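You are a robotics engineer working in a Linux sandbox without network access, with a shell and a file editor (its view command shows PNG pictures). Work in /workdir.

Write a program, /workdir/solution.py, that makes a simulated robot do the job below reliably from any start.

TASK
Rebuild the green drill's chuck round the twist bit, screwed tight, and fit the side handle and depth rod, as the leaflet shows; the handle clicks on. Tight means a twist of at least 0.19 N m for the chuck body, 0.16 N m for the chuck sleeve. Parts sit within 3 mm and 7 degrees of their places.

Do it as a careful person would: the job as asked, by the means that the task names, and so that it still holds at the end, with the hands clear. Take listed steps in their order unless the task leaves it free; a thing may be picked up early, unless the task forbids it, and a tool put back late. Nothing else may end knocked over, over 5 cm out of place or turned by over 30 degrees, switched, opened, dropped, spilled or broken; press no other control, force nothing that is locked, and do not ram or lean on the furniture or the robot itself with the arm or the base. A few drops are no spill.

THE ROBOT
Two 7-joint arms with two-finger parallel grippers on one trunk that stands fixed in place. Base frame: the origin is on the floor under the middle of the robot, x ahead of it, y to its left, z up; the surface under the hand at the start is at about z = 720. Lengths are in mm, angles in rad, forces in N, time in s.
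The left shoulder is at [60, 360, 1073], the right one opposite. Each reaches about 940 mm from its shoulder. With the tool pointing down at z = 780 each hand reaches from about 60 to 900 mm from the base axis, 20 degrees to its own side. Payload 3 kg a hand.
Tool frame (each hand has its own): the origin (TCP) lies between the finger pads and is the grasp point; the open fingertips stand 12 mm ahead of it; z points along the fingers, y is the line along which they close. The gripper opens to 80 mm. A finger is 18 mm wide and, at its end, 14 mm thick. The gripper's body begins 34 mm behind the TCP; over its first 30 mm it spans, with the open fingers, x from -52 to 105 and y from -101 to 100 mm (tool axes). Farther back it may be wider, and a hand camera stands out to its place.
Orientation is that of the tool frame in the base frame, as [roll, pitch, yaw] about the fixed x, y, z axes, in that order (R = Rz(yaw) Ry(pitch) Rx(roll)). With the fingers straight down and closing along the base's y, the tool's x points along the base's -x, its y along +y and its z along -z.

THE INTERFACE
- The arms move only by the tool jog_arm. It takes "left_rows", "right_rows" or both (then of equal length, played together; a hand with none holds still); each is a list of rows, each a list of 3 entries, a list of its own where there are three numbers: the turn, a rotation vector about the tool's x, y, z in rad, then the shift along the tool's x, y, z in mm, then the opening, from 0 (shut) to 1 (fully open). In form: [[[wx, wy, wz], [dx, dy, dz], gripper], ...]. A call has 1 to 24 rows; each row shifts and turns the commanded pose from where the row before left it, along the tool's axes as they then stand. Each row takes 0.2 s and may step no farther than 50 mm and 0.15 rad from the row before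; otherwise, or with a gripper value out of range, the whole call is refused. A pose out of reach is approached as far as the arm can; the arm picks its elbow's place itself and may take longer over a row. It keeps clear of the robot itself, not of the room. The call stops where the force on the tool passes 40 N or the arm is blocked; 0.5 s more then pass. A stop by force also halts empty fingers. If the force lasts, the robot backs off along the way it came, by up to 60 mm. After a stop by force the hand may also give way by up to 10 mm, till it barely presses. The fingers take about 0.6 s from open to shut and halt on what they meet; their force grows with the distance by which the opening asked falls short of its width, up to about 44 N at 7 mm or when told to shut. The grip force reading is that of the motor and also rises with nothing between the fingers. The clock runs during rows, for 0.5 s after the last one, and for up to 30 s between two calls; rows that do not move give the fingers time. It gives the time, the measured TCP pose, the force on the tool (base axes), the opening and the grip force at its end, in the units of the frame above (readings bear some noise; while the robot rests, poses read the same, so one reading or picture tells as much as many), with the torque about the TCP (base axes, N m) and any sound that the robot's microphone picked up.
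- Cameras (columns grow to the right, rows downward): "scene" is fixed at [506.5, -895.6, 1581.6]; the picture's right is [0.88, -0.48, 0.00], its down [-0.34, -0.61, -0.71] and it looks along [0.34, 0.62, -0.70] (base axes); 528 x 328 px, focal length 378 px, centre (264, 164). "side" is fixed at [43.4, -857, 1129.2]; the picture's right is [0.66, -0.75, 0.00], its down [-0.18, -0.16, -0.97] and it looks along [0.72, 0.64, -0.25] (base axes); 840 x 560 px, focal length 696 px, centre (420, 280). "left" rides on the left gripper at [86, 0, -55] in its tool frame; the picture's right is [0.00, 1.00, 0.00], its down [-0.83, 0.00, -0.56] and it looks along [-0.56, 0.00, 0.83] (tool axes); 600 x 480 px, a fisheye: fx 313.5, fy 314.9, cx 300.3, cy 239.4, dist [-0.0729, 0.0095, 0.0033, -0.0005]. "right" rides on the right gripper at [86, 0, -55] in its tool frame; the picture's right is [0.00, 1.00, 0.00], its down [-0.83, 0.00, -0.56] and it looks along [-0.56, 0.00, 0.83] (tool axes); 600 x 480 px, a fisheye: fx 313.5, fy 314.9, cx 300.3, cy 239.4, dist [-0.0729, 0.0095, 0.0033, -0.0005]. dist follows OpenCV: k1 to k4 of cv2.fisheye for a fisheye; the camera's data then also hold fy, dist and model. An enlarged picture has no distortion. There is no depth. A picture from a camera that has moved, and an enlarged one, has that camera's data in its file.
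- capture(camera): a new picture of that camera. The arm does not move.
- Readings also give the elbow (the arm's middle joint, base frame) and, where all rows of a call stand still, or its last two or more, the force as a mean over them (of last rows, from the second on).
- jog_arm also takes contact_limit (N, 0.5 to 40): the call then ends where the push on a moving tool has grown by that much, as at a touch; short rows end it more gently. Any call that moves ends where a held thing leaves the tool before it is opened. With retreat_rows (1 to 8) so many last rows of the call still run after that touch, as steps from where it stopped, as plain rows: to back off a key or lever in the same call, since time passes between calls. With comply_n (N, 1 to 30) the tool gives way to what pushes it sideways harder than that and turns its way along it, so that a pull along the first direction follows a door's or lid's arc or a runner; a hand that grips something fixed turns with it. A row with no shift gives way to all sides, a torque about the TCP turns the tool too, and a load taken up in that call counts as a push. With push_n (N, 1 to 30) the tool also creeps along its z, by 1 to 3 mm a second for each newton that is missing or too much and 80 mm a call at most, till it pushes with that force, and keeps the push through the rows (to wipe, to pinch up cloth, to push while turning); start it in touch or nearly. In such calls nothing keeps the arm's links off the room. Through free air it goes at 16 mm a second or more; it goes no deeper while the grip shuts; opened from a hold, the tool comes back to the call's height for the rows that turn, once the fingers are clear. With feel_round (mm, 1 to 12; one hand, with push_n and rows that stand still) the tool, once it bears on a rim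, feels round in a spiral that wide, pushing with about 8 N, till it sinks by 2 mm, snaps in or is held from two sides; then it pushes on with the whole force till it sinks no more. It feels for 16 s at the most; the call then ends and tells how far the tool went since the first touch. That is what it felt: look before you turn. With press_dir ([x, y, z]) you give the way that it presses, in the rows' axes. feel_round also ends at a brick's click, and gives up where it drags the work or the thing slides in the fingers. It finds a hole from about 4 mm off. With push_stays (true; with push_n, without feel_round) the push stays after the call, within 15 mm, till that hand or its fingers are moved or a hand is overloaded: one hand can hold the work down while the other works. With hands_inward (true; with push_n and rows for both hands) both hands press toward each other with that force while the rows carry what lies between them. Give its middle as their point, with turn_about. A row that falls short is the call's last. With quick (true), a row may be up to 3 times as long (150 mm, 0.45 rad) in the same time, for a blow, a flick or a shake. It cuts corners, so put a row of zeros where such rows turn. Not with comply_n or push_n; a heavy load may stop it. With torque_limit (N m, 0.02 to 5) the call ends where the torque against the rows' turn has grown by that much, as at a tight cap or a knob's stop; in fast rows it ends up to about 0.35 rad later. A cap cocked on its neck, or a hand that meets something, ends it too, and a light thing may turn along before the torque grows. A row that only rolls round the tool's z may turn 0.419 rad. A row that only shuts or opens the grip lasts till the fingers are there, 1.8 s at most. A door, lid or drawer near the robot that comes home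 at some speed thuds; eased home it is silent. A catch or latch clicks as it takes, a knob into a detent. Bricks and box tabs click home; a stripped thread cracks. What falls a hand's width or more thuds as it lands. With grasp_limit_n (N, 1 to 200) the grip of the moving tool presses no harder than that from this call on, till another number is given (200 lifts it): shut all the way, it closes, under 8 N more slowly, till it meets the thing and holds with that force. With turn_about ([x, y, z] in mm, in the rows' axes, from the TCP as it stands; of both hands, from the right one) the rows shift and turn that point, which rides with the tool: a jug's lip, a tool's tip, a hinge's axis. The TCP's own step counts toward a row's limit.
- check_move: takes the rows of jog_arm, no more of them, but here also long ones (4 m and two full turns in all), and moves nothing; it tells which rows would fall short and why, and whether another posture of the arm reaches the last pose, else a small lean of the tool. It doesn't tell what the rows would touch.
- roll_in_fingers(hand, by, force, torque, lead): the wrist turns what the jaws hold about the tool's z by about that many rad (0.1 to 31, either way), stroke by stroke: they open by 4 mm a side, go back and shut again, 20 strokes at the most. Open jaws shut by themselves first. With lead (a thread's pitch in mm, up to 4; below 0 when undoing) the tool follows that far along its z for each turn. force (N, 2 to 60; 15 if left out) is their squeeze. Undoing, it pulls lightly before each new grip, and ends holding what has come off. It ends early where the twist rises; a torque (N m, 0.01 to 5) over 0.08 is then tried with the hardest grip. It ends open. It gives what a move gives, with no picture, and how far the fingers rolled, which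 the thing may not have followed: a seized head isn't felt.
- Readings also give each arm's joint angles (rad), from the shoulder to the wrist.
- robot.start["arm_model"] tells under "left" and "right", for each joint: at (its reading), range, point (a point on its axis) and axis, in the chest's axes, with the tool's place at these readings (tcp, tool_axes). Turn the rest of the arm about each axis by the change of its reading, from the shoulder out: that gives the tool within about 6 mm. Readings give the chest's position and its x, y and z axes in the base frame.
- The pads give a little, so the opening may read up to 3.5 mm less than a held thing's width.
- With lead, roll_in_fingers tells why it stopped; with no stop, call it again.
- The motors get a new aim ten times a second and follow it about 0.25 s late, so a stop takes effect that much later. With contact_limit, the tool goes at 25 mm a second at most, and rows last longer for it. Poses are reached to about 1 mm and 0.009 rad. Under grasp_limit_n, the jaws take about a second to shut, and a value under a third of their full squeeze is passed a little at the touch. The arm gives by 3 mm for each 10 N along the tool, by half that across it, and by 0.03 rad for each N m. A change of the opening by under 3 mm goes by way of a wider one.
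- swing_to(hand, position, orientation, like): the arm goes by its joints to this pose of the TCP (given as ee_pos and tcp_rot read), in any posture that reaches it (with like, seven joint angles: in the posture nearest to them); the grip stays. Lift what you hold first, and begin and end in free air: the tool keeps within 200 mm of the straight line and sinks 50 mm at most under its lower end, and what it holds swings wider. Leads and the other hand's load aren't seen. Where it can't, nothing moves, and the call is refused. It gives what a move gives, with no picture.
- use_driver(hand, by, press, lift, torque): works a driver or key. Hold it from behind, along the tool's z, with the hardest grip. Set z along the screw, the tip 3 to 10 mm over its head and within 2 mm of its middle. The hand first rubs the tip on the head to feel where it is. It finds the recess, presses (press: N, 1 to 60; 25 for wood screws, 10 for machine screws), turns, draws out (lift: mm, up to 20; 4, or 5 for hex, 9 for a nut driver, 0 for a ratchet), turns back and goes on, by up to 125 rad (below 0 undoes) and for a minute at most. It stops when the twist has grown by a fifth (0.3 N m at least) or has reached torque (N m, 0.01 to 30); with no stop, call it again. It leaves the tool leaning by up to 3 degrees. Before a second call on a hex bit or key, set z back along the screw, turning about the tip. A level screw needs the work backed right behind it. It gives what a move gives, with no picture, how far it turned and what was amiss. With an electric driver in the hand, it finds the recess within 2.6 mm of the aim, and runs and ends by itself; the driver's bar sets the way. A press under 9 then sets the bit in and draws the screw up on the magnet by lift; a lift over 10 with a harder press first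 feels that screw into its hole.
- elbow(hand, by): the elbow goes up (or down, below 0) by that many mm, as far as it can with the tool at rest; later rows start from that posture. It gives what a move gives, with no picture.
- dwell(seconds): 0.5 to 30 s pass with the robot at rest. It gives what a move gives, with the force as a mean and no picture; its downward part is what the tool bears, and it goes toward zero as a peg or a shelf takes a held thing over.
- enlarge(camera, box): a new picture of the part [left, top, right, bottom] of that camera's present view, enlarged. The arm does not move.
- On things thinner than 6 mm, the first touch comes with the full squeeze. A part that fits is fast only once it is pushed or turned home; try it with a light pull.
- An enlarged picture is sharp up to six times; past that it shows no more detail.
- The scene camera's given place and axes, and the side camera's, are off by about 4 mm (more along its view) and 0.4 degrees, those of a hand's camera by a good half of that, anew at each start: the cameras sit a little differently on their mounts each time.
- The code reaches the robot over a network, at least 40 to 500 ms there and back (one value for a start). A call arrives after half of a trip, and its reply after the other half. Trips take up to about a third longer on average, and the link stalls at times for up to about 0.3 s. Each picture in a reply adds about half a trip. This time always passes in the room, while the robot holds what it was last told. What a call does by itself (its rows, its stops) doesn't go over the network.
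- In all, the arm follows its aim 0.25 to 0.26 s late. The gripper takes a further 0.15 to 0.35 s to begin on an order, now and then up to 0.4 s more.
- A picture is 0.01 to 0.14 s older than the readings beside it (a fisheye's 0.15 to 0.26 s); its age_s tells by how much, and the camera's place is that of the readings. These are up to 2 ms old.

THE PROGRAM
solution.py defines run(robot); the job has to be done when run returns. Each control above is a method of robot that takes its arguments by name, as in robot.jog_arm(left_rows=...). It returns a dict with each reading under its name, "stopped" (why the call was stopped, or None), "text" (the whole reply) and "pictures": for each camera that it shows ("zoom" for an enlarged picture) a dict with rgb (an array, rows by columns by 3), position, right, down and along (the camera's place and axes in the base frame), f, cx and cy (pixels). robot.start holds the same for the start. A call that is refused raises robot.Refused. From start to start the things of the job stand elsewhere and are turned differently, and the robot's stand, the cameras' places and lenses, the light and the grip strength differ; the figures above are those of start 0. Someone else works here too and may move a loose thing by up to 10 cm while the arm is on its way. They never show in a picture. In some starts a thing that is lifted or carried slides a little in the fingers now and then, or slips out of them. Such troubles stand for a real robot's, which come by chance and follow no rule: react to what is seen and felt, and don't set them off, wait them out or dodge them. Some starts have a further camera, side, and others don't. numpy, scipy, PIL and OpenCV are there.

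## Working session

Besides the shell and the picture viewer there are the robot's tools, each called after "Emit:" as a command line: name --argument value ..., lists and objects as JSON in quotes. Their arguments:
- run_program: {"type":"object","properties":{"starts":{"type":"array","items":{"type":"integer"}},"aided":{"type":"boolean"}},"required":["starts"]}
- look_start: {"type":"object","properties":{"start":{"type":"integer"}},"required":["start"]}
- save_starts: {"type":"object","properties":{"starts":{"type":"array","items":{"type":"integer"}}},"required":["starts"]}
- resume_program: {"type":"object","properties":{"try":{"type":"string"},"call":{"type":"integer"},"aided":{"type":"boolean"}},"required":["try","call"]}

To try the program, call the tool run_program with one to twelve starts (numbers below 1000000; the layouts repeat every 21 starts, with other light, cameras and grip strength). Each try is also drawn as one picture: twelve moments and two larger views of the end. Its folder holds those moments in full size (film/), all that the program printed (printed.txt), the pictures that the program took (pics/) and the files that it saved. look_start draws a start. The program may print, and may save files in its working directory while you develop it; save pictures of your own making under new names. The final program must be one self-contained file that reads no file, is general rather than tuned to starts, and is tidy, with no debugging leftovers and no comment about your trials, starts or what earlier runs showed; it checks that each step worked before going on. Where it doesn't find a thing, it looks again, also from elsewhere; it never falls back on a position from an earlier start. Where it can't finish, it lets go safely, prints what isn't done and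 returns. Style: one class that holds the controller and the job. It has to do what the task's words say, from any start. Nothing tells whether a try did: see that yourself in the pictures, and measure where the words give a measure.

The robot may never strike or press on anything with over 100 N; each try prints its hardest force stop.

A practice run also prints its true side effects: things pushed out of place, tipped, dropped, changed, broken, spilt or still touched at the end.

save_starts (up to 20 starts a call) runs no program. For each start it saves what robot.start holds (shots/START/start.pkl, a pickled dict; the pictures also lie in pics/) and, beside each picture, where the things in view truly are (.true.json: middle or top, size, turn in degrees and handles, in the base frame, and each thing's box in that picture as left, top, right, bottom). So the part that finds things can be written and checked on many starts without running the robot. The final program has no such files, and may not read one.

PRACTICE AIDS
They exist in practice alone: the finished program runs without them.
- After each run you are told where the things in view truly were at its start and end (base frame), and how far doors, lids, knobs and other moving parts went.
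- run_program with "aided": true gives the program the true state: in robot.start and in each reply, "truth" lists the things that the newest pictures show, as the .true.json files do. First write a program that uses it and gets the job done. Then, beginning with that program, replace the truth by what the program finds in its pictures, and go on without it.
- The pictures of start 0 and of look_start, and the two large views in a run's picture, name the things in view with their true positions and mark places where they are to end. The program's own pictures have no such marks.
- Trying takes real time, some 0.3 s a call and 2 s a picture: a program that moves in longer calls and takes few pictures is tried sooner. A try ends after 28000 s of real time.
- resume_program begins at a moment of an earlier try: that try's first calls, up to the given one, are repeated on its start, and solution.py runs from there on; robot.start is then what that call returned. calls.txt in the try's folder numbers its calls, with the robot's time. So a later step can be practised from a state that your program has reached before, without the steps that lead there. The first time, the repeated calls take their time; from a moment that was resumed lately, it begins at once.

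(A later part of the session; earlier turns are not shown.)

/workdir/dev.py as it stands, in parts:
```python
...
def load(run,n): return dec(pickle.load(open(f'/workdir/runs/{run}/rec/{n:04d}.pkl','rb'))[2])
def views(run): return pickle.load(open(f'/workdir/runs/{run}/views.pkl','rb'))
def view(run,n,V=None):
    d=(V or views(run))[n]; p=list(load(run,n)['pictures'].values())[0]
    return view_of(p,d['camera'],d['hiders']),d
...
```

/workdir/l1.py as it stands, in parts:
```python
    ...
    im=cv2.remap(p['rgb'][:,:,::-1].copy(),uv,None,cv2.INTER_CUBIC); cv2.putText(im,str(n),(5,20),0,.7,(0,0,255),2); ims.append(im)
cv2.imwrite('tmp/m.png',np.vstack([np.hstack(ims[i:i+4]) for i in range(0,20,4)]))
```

```bash
cd /workdir && grep -h "check_hold \(BIT\|ROD\)" runs/023*/log.txt runs/019*/log.txt runs/022*/log.txt runs/021*/log.txt | cut -c1-170; grep -h "sits" runs/023*/log.txt | grep fit | cut -c1-150 | sort -k4,4
```

```text
  fit 323 check_hold BIT [ 653.33  -27.95 1009.78] yaw100.9 tilt3.1 share=0.79 err[-0.3  0.6  0.2] true yaw-120.0 tilt0 z[1009.0, 1102.0]
  fit 340 check_hold BIT [ 654.29  -29.97 1006.92] yaw100.1 tilt0.2 share=0.77 err[-0.7  1.2 -7.6] true yaw-124.0 tilt3 z[1014.0, 1108.0]
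  fit 483 check_hold ROD [656.78 -70.2  951.24] yaw-159.8 tilt0.7 share=0.67 err[ 1.1  0.7 -0.3] true yaw-10.0 tilt0 z[951.0, 1077.0]
  fit 483 check_hold ROD [656.77 -70.21 951.2 ] yaw-159.8 tilt0.5 share=0.66 err[ 1.2  0.7 -0.3] true yaw-10.0 tilt0 z[951.0, 1077.0]
  fit 483 check_hold ROD [656.77 -70.21 951.2 ] yaw-159.8 tilt0.5 share=0.66 err[ 1.2  0.7 -0.3] true yaw-10.0 tilt0 z[951.0, 1077.0]
  fit 296 check_hold BIT [ 654.86 -128.91 1009.22] yaw-18.4 tilt0.2 share=0.75 err[ 0.9 -0.1 -0.3] true yaw-49.0 tilt0 z[1009.0, 1102.0]
  fit 445 check_hold ROD [ 655.16 -168.3   951.4 ] yaw8.6 tilt0.2 share=0.71 err[ 0.  -0.1 -0.1] true yaw-21.0 tilt0 z[952.0, 1077.0]
  fit 445 check_hold ROD [ 656.69 -168.02  951.51] yaw8.6 tilt1.0 share=0.69 err[ 0.6  0.  -0. ] true yaw-21.0 tilt0 z[952.0, 1077.0]
  fit 445 check_hold ROD [ 655.18 -168.3   951.87] yaw8.4 tilt0.3 share=0.75 err[ 0.  -0.1  0.4] true yaw-21.0 tilt0 z[952.0, 1077.0]
  fit 238 check_hold BIT [ 654.    -80.71 1006.03] yaw-0.4 tilt0.4 share=0.73 err[ 0.8  0.1 -1.5] true yaw-31.0 tilt0 z[1007.0, 1100.0]
  fit 238 check_hold BIT [ 654.02  -80.67 1001.97] yaw-0.4 tilt0.4 share=0.63 err[ 0.9  0.1 -5.5] true yaw-31.0 tilt0 z[1007.0, 1100.0]
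  fit 238 check_hold BIT [ 654.02  -80.67 1001.97] yaw-0.4 tilt0.4 share=0.63 err[ 0.9  0.1 -5.5] true yaw-31.0 tilt0 z[1007.0, 1100.0]
  fit 375 check_hold ROD [ 653.69 -120.88  952.3 ] yaw-170.0 tilt0.4 share=0.77 err[ 0.2  0.2 -0.2] true yaw-20.0 tilt1 z[953.0, 1078.0]
  fit 248 check_hold BIT [ 655.35 -129.66 1005.51] yaw-18.7 tilt0.3 share=0.76 err[ 0.4  0.1 -1. ] true yaw-60.0 tilt0 z[1007.0, 1100.0]
  fit 398 check_hold ROD [ 655.88 -170.81  952.49] yaw9.0 tilt0.2 share=0.75 err[ 0.7  0.4 -0. ] true yaw-21.0 tilt0 z[952.0, 1077.0]
  fit 345 check_hold BIT [ 656.25  -26.76 1007.47] yaw91.9 tilt0.6 share=0.77 err[0.1 0.7 1. ] true yaw-102.0 tilt0 z[1007.0, 1100.0]
  fit 487 check_hold ROD [657.35 -68.33 949.34] yaw-160.3 tilt1.2 share=0.69 err[ 1.1  0.3 -1.2] true yaw-10.0 tilt0 z[951.0, 1076.0]
  fit 487 check_hold ROD [657.56 -68.27 949.82] yaw-160.3 tilt1.5 share=0.73 err[ 1.   0.2 -0.7] true yaw-10.0 tilt0 z[951.0, 1076.0]
  fit 487 check_hold ROD [657.56 -68.27 949.82] yaw-160.3 tilt1.5 share=0.73 err[ 1.   0.2 -0.7] true yaw-10.0 tilt0 z[951.0, 1076.0]
  fit 504 check_hold ROD [655.68 -66.8  952.69] yaw-150.2 tilt0.4 share=0.64 err[ 0.8  0.8 -0.8] true yaw7.0 tilt1 z[954.0, 1079.0]
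  fit 504 check_hold ROD [655.31 -67.01 952.8 ] yaw-150.4 tilt1.0 share=0.64 err[ 1.4  1.2 -0.7] true yaw7.0 tilt1 z[954.0, 1079.0]
  fit 504 check_hold ROD [655.31 -67.01 952.8 ] yaw-150.4 tilt1.0 share=0.64 err[ 1.4  1.2 -0.7] true yaw7.0 tilt1 z[954.0, 1079.0]
  fit 37 check_hold ROD [654.44 118.58 767.45] yaw29.8 tilt1.3 share=0.97 err[ 2.3  1.7 -2.1] true yaw-90.0 tilt0 z[769.0, 895.0]
  fit 48 check_hold ROD [ 661.81 -328.82  774.86] yaw69.8 tilt12.9 share=0.94 err[ 0.6  1.2 -0.2] true yaw-49.0 tilt12 z[773.0, 900.0]
  fit 321 check_hold BIT [ 654.44  -81.99 1006.53] yaw166.1 tilt0.8 share=0.58 err[ 0.1 -0.1  0. ] true yaw59.0 tilt0 z[1007.0, 1100.0]
  fit 321 check_hold BIT [ 654.43  -81.99 1006.61] yaw166.1 tilt0.9 share=0.60 err[ 0.1 -0.1  0.1] true yaw59.0 tilt0 z[1007.0, 1100.0]
  fit 321 check_hold BIT [ 654.43  -81.99 1006.61] yaw166.1 tilt0.9 share=0.60 err[ 0.1 -0.1  0.1] true yaw59.0 tilt0 z[1007.0, 1100.0]
  fit 560 check_hold ROD [ 655.17 -119.47  950.91] yaw-118.4 tilt0.7 share=0.61 err[-1.4 -2.   0.4] true yaw-38.0 tilt6 z[950.0, 1076.0]
  fit 560 check_hold ROD [ 655.18 -119.46  950.91] yaw-118.5 tilt0.2 share=0.69 err[-1.1 -1.4  0.4] true yaw-38.0 tilt6 z[950.0, 1076.0]
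  fit 560 check_hold ROD [ 655.18 -119.46  950.91] yaw-118.5 tilt0.2 share=0.69 err[-1.1 -1.4  0.4] true yaw-38.0 tilt6 z[950.0, 1076.0]
  fit 676 check_hold ROD [ 656.53 -173.64  951.47] yaw-48.7 tilt0.8 share=0.70 err[ 1.3 -0.8 -1. ] true yaw-79.0 tilt0 z[952.0, 1077.0]
  fit 676 check_hold ROD [ 656.57 -173.73  951.57] yaw-49.2 tilt1.5 share=0.70 err[ 0.8 -0.3 -1. ] true yaw-79.0 tilt0 z[952.0, 1077.0]
  fit 676 check_hold ROD [ 656.57 -173.73  951.57] yaw-49.2 tilt1.5 share=0.70 err[ 0.8 -0.3 -1. ] true yaw-79.0 tilt0 z[952.0, 1077.0]
  fit 236 check_hold BIT [ 653.25  -79.38 1012.15] yaw-7.3 tilt0.7 share=0.79 err[-0.2 -0.2 -0.4] true yaw-38.0 tilt1 z[1013.0, 1106.0]
  fit 312 check_hold ROD [ 656.55 -119.9   950.82] yaw10.2 tilt0.6 share=0.63 err[ 0.9  0.1 -0.7] true yaw-20.0 tilt0 z[951.0, 1077.0]
  fit 312 check_hold ROD [ 656.28 -119.98  951.03] yaw10.2 tilt0.9 share=0.70 err[ 2.2  0.3 -0.5] true yaw-20.0 tilt0 z[951.0, 1077.0]
  fit 312 check_hold ROD [ 656.28 -119.98  951.03] yaw10.2 tilt0.9 share=0.70 err[ 2.2  0.3 -0.5] true yaw-20.0 tilt0 z[951.0, 1077.0]
  fit 383 check_hold BIT [ 653.88 -126.56 1011.53] yaw117.6 tilt1.7 share=0.83 err[-0.9  1.1 -1. ] true yaw-46.0 tilt1 z[1012.0, 1105.0]
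  fit 403 check_hold BIT [ 655.15 -127.03 1015.34] yaw118.0 tilt0.8 share=0.76 err[-0.4  0.4 -5.2] true yaw-44.0 tilt1 z[1020.0, 1114.0]
  fit 472 check_hold ROD [ 654.8  -168.01  951.71] yaw-51.9 tilt1.0 share=0.69 err[ 1.1 -1.2 -0.8] true yaw-82.0 tilt0 z[952.0, 1078.0]
  fit 472 check_hold ROD [ 654.6  -167.76  951.25] yaw-52.0 tilt0.4 share=0.71 err[ 1.8 -2.1 -1.3] true yaw-82.0 tilt0 z[952.0, 1078.0]
  fit 472 check_hold ROD [ 654.97 -168.28  950.99] yaw-51.9 tilt0.1 share=0.74 err[ 2.  -2.3 -1.5] true yaw-82.0 tilt0 z[952.0, 1078.0]
  fit 351 check_hold BIT [ 653.88  -29.51 1013.  ] yaw-6.0 tilt0.3 share=0.79 err[-0.4  0.4 -0.5] true yaw-36.0 tilt0 z[1013.0, 1106.0]
  fit 40 check_hold ROD [653.48 120.19 766.4 ] yaw30.5 tilt0.8 share=0.97 err[ 2.   1.5 -1.1] true yaw-90.0 tilt0 z[768.0, 893.0]
  fit 53 check_hold ROD [ 661.56 -329.46  772.83] yaw69.4 tilt13.1 share=0.93 err[ 0.5  1.3 -0.3] true yaw-49.0 tilt12 z[771.0, 898.0]
  fit 55 check_hold ROD [ 661.6  -329.27  772.87] yaw69.6 tilt13.4 share=0.91 err[ 0.4  1.2 -0.3] true yaw-49.0 tilt12 z[771.0, 898.0]
  fit 68 check_hold ROD [ 726.48 -446.31  771.22] yaw-0.8 tilt12.8 share=0.97 err[ 2.1  0.5 -0.8] true yaw-120.0 tilt12 z[770.0, 896.0]
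  fit 70 check_hold ROD [ 726.27 -446.53  771.17] yaw-0.8 tilt12.6 share=0.97 err[ 2.1  0.5 -0.8] true yaw-120.0 tilt12 z[770.0, 896.0]
  fit 72 check_hold ROD [ 726.21 -446.55  771.14] yaw-0.9 tilt12.5 share=0.96 err[ 2.2  0.4 -0.8] true yaw-120.0 tilt12 z[770.0, 896.0]
  fit 74 check_hold ROD [ 726.12 -446.53  771.15] yaw-1.0 tilt12.4 share=0.97 err[ 2.2  0.4 -0.8] true yaw-120.0 tilt12 z[770.0, 896.0]
  fit 39 check_hold ROD [653.57 115.21 767.26] yaw30.3 tilt0.5 share=0.95 err[ 2.   1.  -1.2] true yaw-90.0 tilt0 z[768.0, 893.0]
  fit 52 check_hold ROD [ 662.38 -327.4   771.24] yaw69.4 tilt12.9 share=0.92 err[ 0.9  2.6 -0.8] true yaw-49.0 tilt13 z[770.0, 896.0]
  fit 54 check_hold ROD [ 662.49 -327.2   770.99] yaw69.3 tilt13.0 share=0.95 err[ 1.   2.7 -1.1] true yaw-49.0 tilt13 z[770.0, 896.0]
  fit 66 check_hold ROD [ 727.68 -448.85  773.37] yaw-0.4 tilt12.6 share=0.95 err[ 3.6 -0.  -0.6] true yaw-119.0 tilt13 z[772.0, 898.0]
  fit 68 check_hold ROD [ 727.41 -449.14  773.32] yaw-0.6 tilt12.3 share=0.96 err[ 3.6 -0.1 -0.6] true yaw-119.0 tilt13 z[772.0, 898.0]
  fit 70 check_hold ROD [ 727.04 -449.2   773.31] yaw-0.5 tilt12.0 share=0.96 err[ 3.6 -0.2 -0.6] true yaw-119.0 tilt12 z[772.0, 898.0]
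  fit 72 check_hold ROD [ 726.86 -449.22  773.33] yaw-0.4 tilt11.9 share=0.96 err[ 3.7 -0.2 -0.5] true yaw-119.0 tilt12 z[772.0, 898.0]
  fit 247 sits BIT [780.13 -80.58 961.36] yaw-0.2 tilt0.0 share=0.69 err[ 0.1  0.4 -1.1] true yaw-31.0 tilt0 z[962.0, 1055.0]
  fit 258 sits BIT [ 779.95 -129.57  960.86] yaw-18.5 tilt0.0 share=0.72 err[-0.  -0.6 -1.6] true yaw-59.0 tilt0 z[962.0, 1055.0]
  fit 309 sits BIT [ 780.34 -129.63  960.92] yaw-18.6 tilt0.0 share=0.72 err[ 0.3  0.4 -1.6] true yaw-50.0 tilt0 z[962.0, 1055.0]
  fit 335 sits BIT [780.04 -79.46 959.72] yaw165.9 tilt0.0 share=0.67 err[ 0.   0.6 -2.8] true yaw60.0 tilt0 z[962.0, 1055.0]
  fit 354 sits BIT [779.31 -30.24 960.27] yaw100.4 tilt0.0 share=0.63 err[507.3 -15.2 979.8] true yaw64.0 tilt57 z[-2.0, 56.0]
  fit 358 sits BIT [779.92 -29.54 959.45] yaw91.5 tilt0.3 share=0.59 err[ 0.7  2.5 -3.1] true yaw-103.0 tilt3 z[962.0, 1055.0]
  fit 113 sits BODY [ 780.38 -129.79  948.53] yaw20.1 tilt0.1 share=0.82 err[ 0.4  0.2 -1. ] true yaw-143.0 tilt0 z[949.0, 982.0]
  fit 124 sits BODY [780.18 -79.6  948.7 ] yaw0.1 tilt0.1 share=0.84 err[ 0.2  0.4 -0.8] true yaw-59.0 tilt0 z[949.0, 982.0]
  fit 67 sits BODY [780.32 -79.78 948.44] yaw0.0 tilt0.2 share=0.83 err[ 0.3  0.2 -1.1] true yaw-27.0 tilt0 z[949.0, 982.0]
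  fit 77 sits BODY [ 780.57 -129.79  948.43] yaw0.1 tilt0.2 share=0.79 err[ 0.5  0.2 -1.1] true yaw-44.0 tilt0 z[949.0, 982.0]
  fit 93 sits BODY [779.93 -30.19 948.69] yaw0.1 tilt0.1 share=0.87 err[-0.1 -0.2 -0.8] true yaw64.0 tilt0 z[949.0, 982.0]
  fit 97 sits BODY [780.12 -29.68 948.42] yaw0.0 tilt0.2 share=0.90 err[ 0.1  0.3 -1.1] true yaw-74.0 tilt0 z[949.0, 982.0]
  fit 104 sits HANDLE [780.05 -79.5  917.5 ] yaw-88.7 tilt0.2 share=0.75 err[ 0.1  0.8 -0.7] true yaw-89.0 tilt0 z[918.0, 948.0]
  fit 50 sits HANDLE [779.91 -80.24 917.11] yaw-89.6 tilt0.1 share=0.72 err[-0.4 -0.  -0.9] true yaw-90.0 tilt0 z[918.0, 948.0]
  fit 57 sits HANDLE [ 780.   -129.74  917.27] yaw-90.9 tilt0.1 share=0.74 err[-0.3  0.5 -0.7] true yaw-91.0 tilt0 z[918.0, 948.0]
  fit 70 sits HANDLE [ 780.16 -129.55  917.72] yaw-91.1 tilt0.1 share=0.68 err[ 0.1  0.7 -0.4] true yaw-91.0 tilt0 z[918.0, 948.0]
  fit 72 sits HANDLE [779.98 -30.06 917.58] yaw-89.9 tilt0.0 share=0.75 err[-0.1  0.2 -0.5] true yaw-90.0 tilt0 z[918.0, 948.0]
  fit 76 sits HANDLE [780.19 -29.74 917.61] yaw-90.5 tilt0.2 share=0.70 err[ 0.5  0.5 -0.6] true yaw-91.0 tilt0 z[918.0, 948.0]
  fit 148 sits JAW [778.64 -71.03 961.66] yaw98.8 tilt0.1 share=0.87 err[-0.2 -0.  -0.3] true yaw100.0 tilt0 z[962.0, 994.0]
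  fit 162 sits JAW [ 781.72 -120.66  962.  ] yaw79.7 tilt0.1 share=0.94 err[ 0.5  0.4 -0. ] true yaw80.0 tilt0 z[962.0, 994.0]
  fit 180 sits JAW [785.72 -22.38 961.62] yaw51.6 tilt0.0 share=0.93 err[ 0.1 -0.2 -0.4] true yaw52.0 tilt0 z[962.0, 994.0]
  fit 185 sits JAW [772.98 -85.76 961.22] yaw-139.5 tilt0.0 share=0.93 err[ 0.7  0.9 -0.8] true yaw-140.0 tilt0 z[962.0, 994.0]
  fit 189 sits JAW [783.15 -21.5  961.71] yaw73.1 tilt0.1 share=0.95 err[-0.1 -0.4 -0.3] true yaw70.0 tilt0 z[962.0, 994.0]
  fit 190 sits JAW [ 778.54 -120.91  962.1 ] yaw100.8 tilt0.0 share=0.60 err[-0.3 -0.9  0.1] true yaw101.0 tilt0 z[962.0, 994.0]
  fit 196 sits JAW [ 771.43 -133.03  961.59] yaw-157.4 tilt0.2 share=0.92 err[ 0.4  0.3 -0.4] true yaw-158.0 tilt0 z[962.0, 994.0]
  fit 206 sits JAW [783.74 -71.19 961.79] yaw63.0 tilt0.1 share=0.93 err[ 0.3 -0.  -0.2] true yaw66.0 tilt0 z[962.0, 994.0]
  fit 225 sits JAW [788.69 -83.3  961.71] yaw-18.5 tilt0.0 share=0.76 err[-0.2  0.  -0.3] true yaw-20.0 tilt0 z[962.0, 994.0]
  fit 234 sits JAW [ 786.92 -135.55  961.87] yaw-39.2 tilt0.1 share=0.60 err[ 0.2  0.1 -0.1] true yaw-37.0 tilt0 z[962.0, 994.0]
  fit 240 sits JAW [ 773.13 -135.66  961.41] yaw-137.4 tilt0.1 share=0.89 err[-0.1  0.  -0.6] true yaw-138.0 tilt0 z[962.0, 994.0]
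  fit 241 sits JAW [770.91 -28.53 961.26] yaw172.5 tilt0.1 share=0.96 err[-0.1  0.3 -0.7] true yaw171.0 tilt0 z[962.0, 994.0]
  fit 243 sits JAW [770.91 -80.4  961.33] yaw-171.0 tilt0.0 share=0.73 err[-0.1 -0.2 -0.7] true yaw-175.0 tilt0 z[962.0, 994.0]
  fit 250 sits JAW [770.98 -31.42 961.37] yaw-169.9 tilt0.1 share=0.87 err[ 1.  -0.2 -0.6] true yaw-170.0 tilt0 z[962.0, 994.0]
  fit 277 sits JAW [ 788.9 -132.9  967.9] yaw-22.4 tilt0.0 share=0.65 err[-0.   0.5  5.9] true yaw-19.0 tilt0 z[962.0, 994.0]
  fit 279 sits JAW [783.34 -38.06 961.16] yaw-65.1 tilt0.2 share=0.76 err[-0.   0.9 -0.8] true yaw-68.0 tilt0 z[962.0, 994.0]
  fit 279 sits JAW [785.27 -87.04 961.5 ] yaw-53.2 tilt0.1 share=0.99 err[-0.3 -0.2 -0.5] true yaw-54.0 tilt0 z[962.0, 994.0]
  fit 280 sits JAW [ 788.86 -132.99  960.96] yaw-16.3 tilt0.1 share=0.92 err[-0.1  0.3 -1. ] true yaw-19.0 tilt0 z[962.0, 994.0]
  fit 290 sits JAW [785.66 -37.33 960.92] yaw-49.3 tilt0.1 share=0.95 err[ 0.   0.4 -1.1] true yaw-50.0 tilt0 z[962.0, 994.0]
  fit 388 sits ROD [ 780.67 -120.46  905.69] yaw-169.7 tilt0.1 share=0.91 err[ 0.7 -0.4 -0.8] true yaw-19.0 tilt0 z[906.0, 1031.0]
  fit 409 sits ROD [ 779.96 -169.56  905.61] yaw9.2 tilt0.4 share=0.92 err[ 0.4 -0.4 -0.9] true yaw-21.0 tilt0 z[906.0, 1031.0]
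  fit 458 sits ROD [ 779.64 -170.07  905.66] yaw8.9 tilt0.4 share=0.92 err[ 1.   0.1 -0.8] true yaw-22.0 tilt0 z[906.0, 1031.0]
  fit 496 sits ROD [780.22 -70.42 906.01] yaw-160.0 tilt0.0 share=0.89 err[ 0.2 -0.4 -0.5] true yaw-10.0 tilt0 z[906.0, 1031.0]
  fit 515 sits ROD [779.96 -69.85 905.59] yaw-150.5 tilt0.1 share=0.92 err[ 0.9  0.2 -0.9] true yaw7.0 tilt0 z[906.0, 1031.0]
  fit 575 sits ROD [ 781.21 -119.41  906.51] yaw-118.6 tilt0.6 share=0.89 err[0.6 1.1 0. ] true yaw-35.0 tilt0 z[906.0, 1031.0]
  fit 62 sits ROD [825.66 120.84 724.51] yaw29.8 tilt0.3 share=0.97 err[ 1. -0.  0.] true yaw-89.0 tilt0 z[725.0, 850.0]
  fit 276 sits SLEEVE [780.15 -80.06 959.74] yaw-80.1 tilt1.0 share=0.83 err[ 0.1  0.3 -0.3] true yaw51.0 tilt0 z[960.0, 996.0]
  fit 284 sits SLEEVE [ 780.06 -129.61  959.72] yaw-78.6 tilt0.7 share=0.95 err[-0.   0.6 -0.3] true yaw3.0 tilt0 z[960.0, 996.0]
  fit 337 sits SLEEVE [ 780.18 -129.91  960.03] yaw-78.6 tilt0.9 share=0.80 err[0.1 0.4 0. ] true yaw-30.0 tilt0 z[960.0, 996.0]
  fit 357 sits SLEEVE [780.04 -79.54 960.07] yaw-84.1 tilt0.4 share=0.97 err[-0.   0.6  0.1] true yaw25.0 tilt0 z[960.0, 996.0]
  fit 359 sits SLEEVE [780.12 -80.25 955.57] yaw0.0 tilt0.4 share=0.93 err[ 0.2 -0.2  0.6] true yaw45.0 tilt0 z[955.0, 991.0]
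  fit 381 sits SLEEVE [ 779.9 -129.7  955.4] yaw-0.0 tilt1.0 share=0.84 err[0.2 0.2 0.4] true yaw-3.0 tilt0 z[955.0, 991.0]
  fit 381 sits SLEEVE [779.94 -29.54 960.25] yaw-78.5 tilt0.3 share=0.90 err[-0.1  0.5  0.3] true yaw-178.0 tilt0 z[960.0, 996.0]
  fit 383 sits SLEEVE [780.11 -30.08 960.48] yaw-79.6 tilt0.5 share=0.96 err[0.  0.1 0.5] true yaw-172.0 tilt0 z[960.0, 996.0]
  fit 428 sits SLEEVE [ 780.27 -129.79  955.52] yaw0.0 tilt0.4 share=0.88 err[ 0.4  0.2 -0.5] true yaw-31.0 tilt0 z[956.0, 992.0]
  fit 437 sits SLEEVE [780.01 -79.68 955.62] yaw0.1 tilt0.9 share=0.77 err[0.3 0.3 0.6] true yaw22.0 tilt0 z[955.0, 991.0]
  fit 467 sits SLEEVE [780.05 -29.99 955.84] yaw-0.0 tilt0.3 share=0.99 err[ 0.1  0.  -0.2] true yaw-171.0 tilt0 z[956.0, 992.0]
  fit 472 sits SLEEVE [780.04 -29.52 955.68] yaw-0.0 tilt0.3 share=0.93 err[0.1 0.5 0.7] true yaw176.0 tilt0 z[955.0, 991.0]
```

```bash
cd /workdir && cat > v1.py <<'E'
from dev import *
import sys
ims=[]
for run,ns in [('023_start1',[321,338]),('023_start4',[558]),('023_start20',[485,343]),('019_start2',[381]),('023_start13',[236]),('023_start16',[246])]:
    V=views(run)
    for n in ns:
        v,d=view(run,n,V); im=(np.clip(np.exp(v.log)-12,0,255)[:,:,::-1]).astype(np.uint8).copy(); cv2.putText(im,f'{run} {n}',(4,16),0,.5,(0,255,255),1); print(im.shape,v.f)
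        ims.append(cv2.resize(im,(480,480)))
cv2.imwrite('tmp/m.png',np.vstack([np.hstack(ims[:4]),np.hstack(ims[4:8])]))
E
python v1.py
```

```text
(600, 600, 3) (1084.8, 1084.8)
(600, 600, 3) (1099.9, 1099.9)
(600, 600, 3) (1103.5, 1103.5)
(600, 600, 3) (895.3, 895.3)
(600, 600, 3) (1894.2, 1894.2)
(600, 600, 3) (1063.3, 1063.3)
(600, 600, 3) (1081.3, 1081.3)
(600, 600, 3) (1063.3, 1063.3)
```

View /workdir/tmp/m.png

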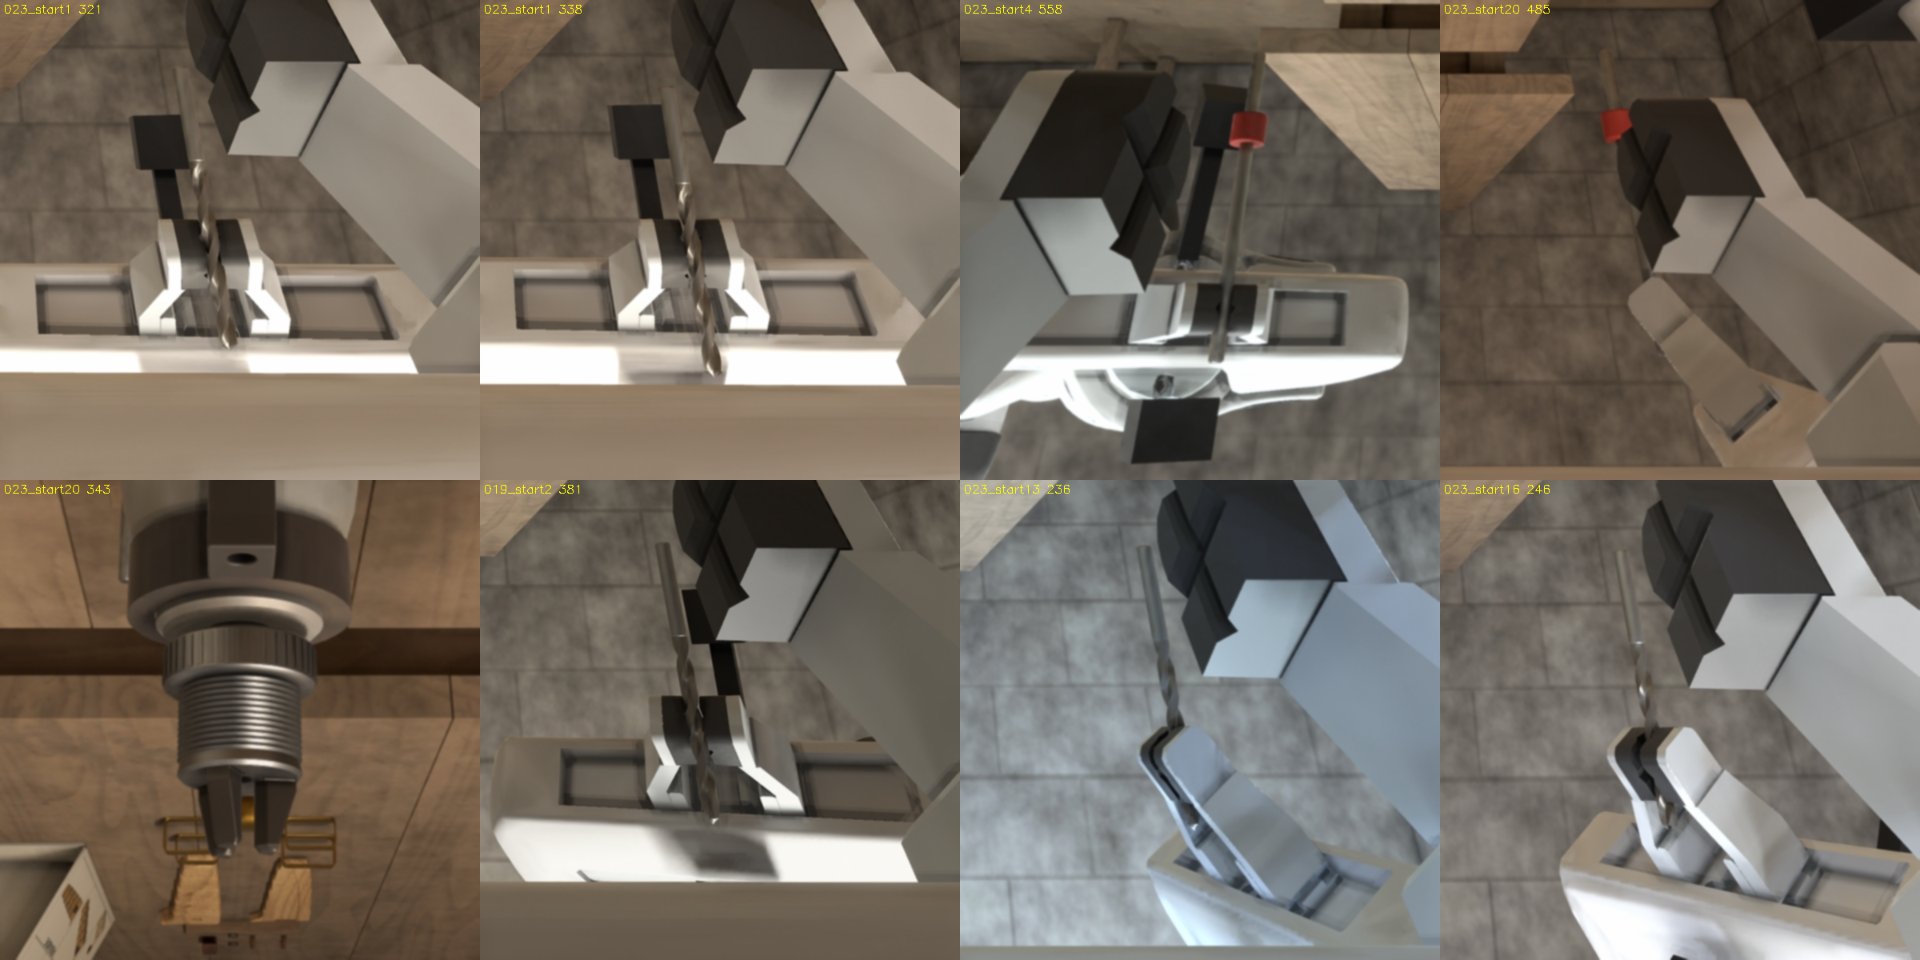

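```bash
cd /workdir && cat > v2.py <<'E'
import pickle,glob,sys
for run in sorted(glob.glob('runs/023*')+glob.glob('runs/019*')):
    out=[]
    for f in sorted(glob.glob(run+'/rec/0*.pkl')):
        n,k,r=pickle.load(open(f,'rb'))
        if r.get('heard'): out.append(f"{f[-8:-4]}:{n[:5]}:{r['heard']}"+('(slip)' if 'left the' in (r.get('stopped') or '') else ''))
    print(run,out)
E
python v2.py | cut -c1-600; grep -h ">>>" runs/023*/log.txt
```

```text
runs/019_start0 ['0049:jog_a:snap', '0086:jog_a:thud', '0170:jog_a:thud', '0419:jog_a:thud', '0460:jog_a:thud']
runs/019_start1 ['0073:jog_a:thud', '0096:jog_a:thud', '0160:jog_a:thud(slip)']
runs/019_start13 ['0048:jog_a:snap', '0106:jog_a:thud']
runs/019_start2 ['0064:jog_a:snap', '0267:jog_a:thud', '0323:jog_a:thud', '0417:jog_a:thud', '0439:jog_a:thud, thud']
runs/019_start3 ['0044:jog_a:thud']
runs/019_start7 ['0086:jog_a:thud, thud', '0299:jog_a:thud(slip)', '0375:jog_a:thud']
runs/023_start1 ['0067:jog_a:snap', '0297:jog_a:thud(slip)', '0353:dwell:thud, thud, thud']
runs/023_start10 ['0065:jog_a:snap', '0082:jog_a:thud(slip)']
runs/023_start13 ['0045:jog_a:snap']
runs/023_start16 ['0051:jog_a:snap']
runs/023_start20 ['0071:jog_a:snap', '0287:jog_a:thud(slip)']
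runs/023_start4 ['0099:jog_a:snap', '0445:jog_a:thud(slip)']
>>> 159 Trouble: the chuck jaw slipped out of the fingers.
>>> 211 Trouble: the chuck jaw slipped out of the fingers.
>>> 297 Trouble: the twist bit slipped out of the fingers.
>>> 307 rough 0.3418619 0.064073786
>>> 331 Trouble: the twist bit does not go in.
>>> 498 The chuck is rebuilt and tight; the side handle and the depth rod are on.
>>> 82 Trouble: the chuck body slipped out of the fingers.
>>> 197 Trouble: the chuck jaw does not come between the fingers.
>>> 206 into 0.8192771 [-0.74  0.49 -0.41]
>>> 460 The chuck is rebuilt and tight; the side handle and the depth rod are on.
>>> 390 The chuck is rebuilt and tight; the side handle and the depth rod are on.
>>> 411 The chuck is rebuilt and tight; the side handle and the depth rod are on.
>>> 38 Trouble: the side handle had to be drawn into the open.
>>> 191 Trouble: the chuck jaw slipped out of the fingers.
>>> 287 Trouble: the twist bit slipped out of the fingers.
>>> 297 rough 0.02413583 0.48072928
>>> 312 Trouble: the twist bit had to be moved into the open.
>>> 324 rough 0.058855772 0.36349794
>>> 496 Trouble: the depth rod does not go in.
>>> 517 The chuck is rebuilt and tight; the side handle and the depth rod are on.
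>>> 289 Trouble: the twist bit slipped out of the fingers.
>>> 299 rough 0.054080125 0.36792445
>>> 445 Trouble: the depth rod slipped out of the fingers.
>>> 473 Trouble: the depth rod had to be moved into the open.
>>> 509 Trouble: the depth rod is not where it was.
>>> 578 The chuck is rebuilt and tight; the side handle and the depth rod are on.
```

```bash
cd /workdir && for r in 023_start1 023_start20 023_start4 022_start25 022_start4; do echo == $r; grep -B4 -A12 -E "(bit|rod) slipped" runs/$r/log.txt | grep -E "grip<take|left the tool|slipped|fit .*(BIT|ROD)" | cut -c1-210; done; grep -hE "DROP|TRUTH" runs/019*/log.txt | grep -E "bit|rod" | cut -c1-220
```

```text
== 023_start1
#295 t=596.0 grip<take  left=1 grasp_limit_n=200 p=[824.6 232.8 800.0] F=[-2.5 -0.4 -0.5] Mz=0.01 w=5.3  
#297 t=603.1 travel<hover  left=24 p=[651.0 158.4 943.3] F=[-1.2 -1.5 1.8] Mz=0.07 w=0.1  heard: thud | stopped in row 15: the held thing left the tool; the commanded pose is now the measured one
>>> 297 Trouble: the twist bit slipped out of the fingers.
  fit 307 <genexpr> BIT [680.12 124.96 722.94] yaw-73.7 tilt90.0 share=0.76 err[ 0.1  3.6 -0.1] true yaw-164.0 tilt90 z[719.0, 727.0]
  fit 310 take BIT [654.77 210.88 722.8 ] yaw-73.9 tilt90.0 share=0.62 err[ 0.6  0.2 -0.2] true yaw-164.0 tilt90 z[719.0, 727.0]
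== 023_start20
#285 t=662.9 grip<take  left=1 grasp_limit_n=200 p=[824.7 232.0 800.1] F=[-0.3 0.6 0.4] Mz=0.01 w=5.5  
#287 t=672.3 travel<hover  left=24 p=[654.8 8.6 1052.6] F=[-0.2 -1.1 -0.4] Mz=0.06 w=0.0  heard: thud | stopped in row 24: the held thing left the tool; the commanded pose is now the measured one
>>> 287 Trouble: the twist bit slipped out of the fingers.
  fit 297 <genexpr> BIT [666.79  59.12 723.17] yaw118.0 tilt90.0 share=0.60 err[-0.4  3.1  0.2] true yaw-151.0 tilt90 z[720.0, 726.0]
  fit 300 take BIT [667.93  56.85 722.77] yaw117.7 tilt90.0 share=0.69 err[ 0.6  0.7 -0.2] true yaw-151.0 tilt90 z[720.0, 726.0]
== 023_start4
#287 t=596.3 grip<take  left=1 grasp_limit_n=200 p=[824.3 182.6 800.5] F=[-0.2 0.0 -0.2] Mz=-0.01 w=5.3  
#289 t=603.0 travel<hover  left=24 p=[648.9 120.9 929.5] F=[-0.1 -2.2 0.5] Mz=0.07 w=0.0  stopped in row 14: the held thing left the tool; the commanded pose is now the measured one
>>> 289 Trouble: the twist bit slipped out of the fingers.
  fit 299 <genexpr> BIT [642.42 169.31 722.89] yaw14.3 tilt90.0 share=0.55 err[ 4.4  2.8 -0.1] true yaw-73.0 tilt90 z[720.0, 726.0]
  fit 304 take BIT [637.25 169.87 722.85] yaw17.6 tilt90.0 share=0.76 err[-0.1  0.8 -0.1] true yaw-73.0 tilt90 z[720.0, 726.0]
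#443 t=950.3 grip<take  left=1 grasp_limit_n=200 p=[824.3 121.9 834.4] F=[0.6 -0.2 -0.1] Mz=0.01 w=5.5  
#445 t=958.9 travel<hover  left=24 p=[654.3 -54.9 1023.4] F=[-0.3 -0.7 -0.4] Mz=0.04 w=0.0  heard: thud | stopped in row 23: the held thing left the tool; the commanded pose is now the measured one
>>> 445 Trouble: the depth rod slipped out of the fingers.
  fit 457 <genexpr> ROD [620.14 -14.45 725.9 ] yaw122.2 tilt86.9 share=0.63 err[ 0.4 -0.2  3.3] true yaw-147.0 tilt93 z[714.0, 739.0]
  fit 462 take ROD [621.83 -13.78 725.89] yaw119.4 tilt86.9 share=0.65 err[-0.5 -1.1  3.3] true yaw-147.0 tilt93 z[714.0, 739.0]
== 022_start25
  fit 72 check_hold ROD [ 726.21 -446.55  771.14] yaw-0.9 tilt12.5 share=0.96 err[ 2.2  0.4 -0.8] true yaw-120.0 tilt12 z[770.0, 896.0]
  fit 74 check_hold ROD [ 726.12 -446.53  771.15] yaw-1.0 tilt12.4 share=0.97 err[ 2.2  0.4 -0.8] true yaw-120.0 tilt12 z[770.0, 896.0]
#75 t=177.9 travel<hover  right=22 p=[652.5 -91.3 1175.2] F=[0.6 0.8 0.6] Mz=-0.01 w=0.2  heard: thud thud | stopped in row 17: the held thing left the tool; the commanded pose is now the measured one
>>> 75 Trouble: the depth rod slipped out of the fingers.
#86 t=199.6 grip<take  right=1 grasp_limit_n=200 p=[729.2 -439.4 739.1] F=[0.1 -0.2 0.0] Mz=0.02 w=42.1  
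== 022_start4
DROP twist bit [826.22 131.13 758.24] yaw-49.8 tilt0.2 last_leg True
TRUTH twist bit heard  last [826.08 131.2  804.73] [([825.0, 130.0, 772.0], -90.0, 0, [726.0, 819.0])]
DROP twist bit [654.18 228.76 811.48] yaw-59.5 tilt0.3 last_leg True
TRUTH twist bit heard  last [653.97 228.7  857.98] [([656.0, 220.0, 723.0], 96.0, 90, [720.0, 726.0])]
DROP twist bit [ 655.32 -128.5  1013.42] yaw-22.1 tilt0.2 last_leg True
TRUTH twist bit heard thud last [ 655.48 -128.59 1059.92] [([677.0, -179.0, 723.0], 24.0, 90, [720.0, 726.0])]
DROP twist bit [652.17 107.7  723.12] yaw68.5 tilt90.2 last_leg False
TRUTH twist bit heard  last [628.98 148.   722.93] [([638.0, 157.0, 723.0], 56.0, 90, [719.0, 727.0])]
```

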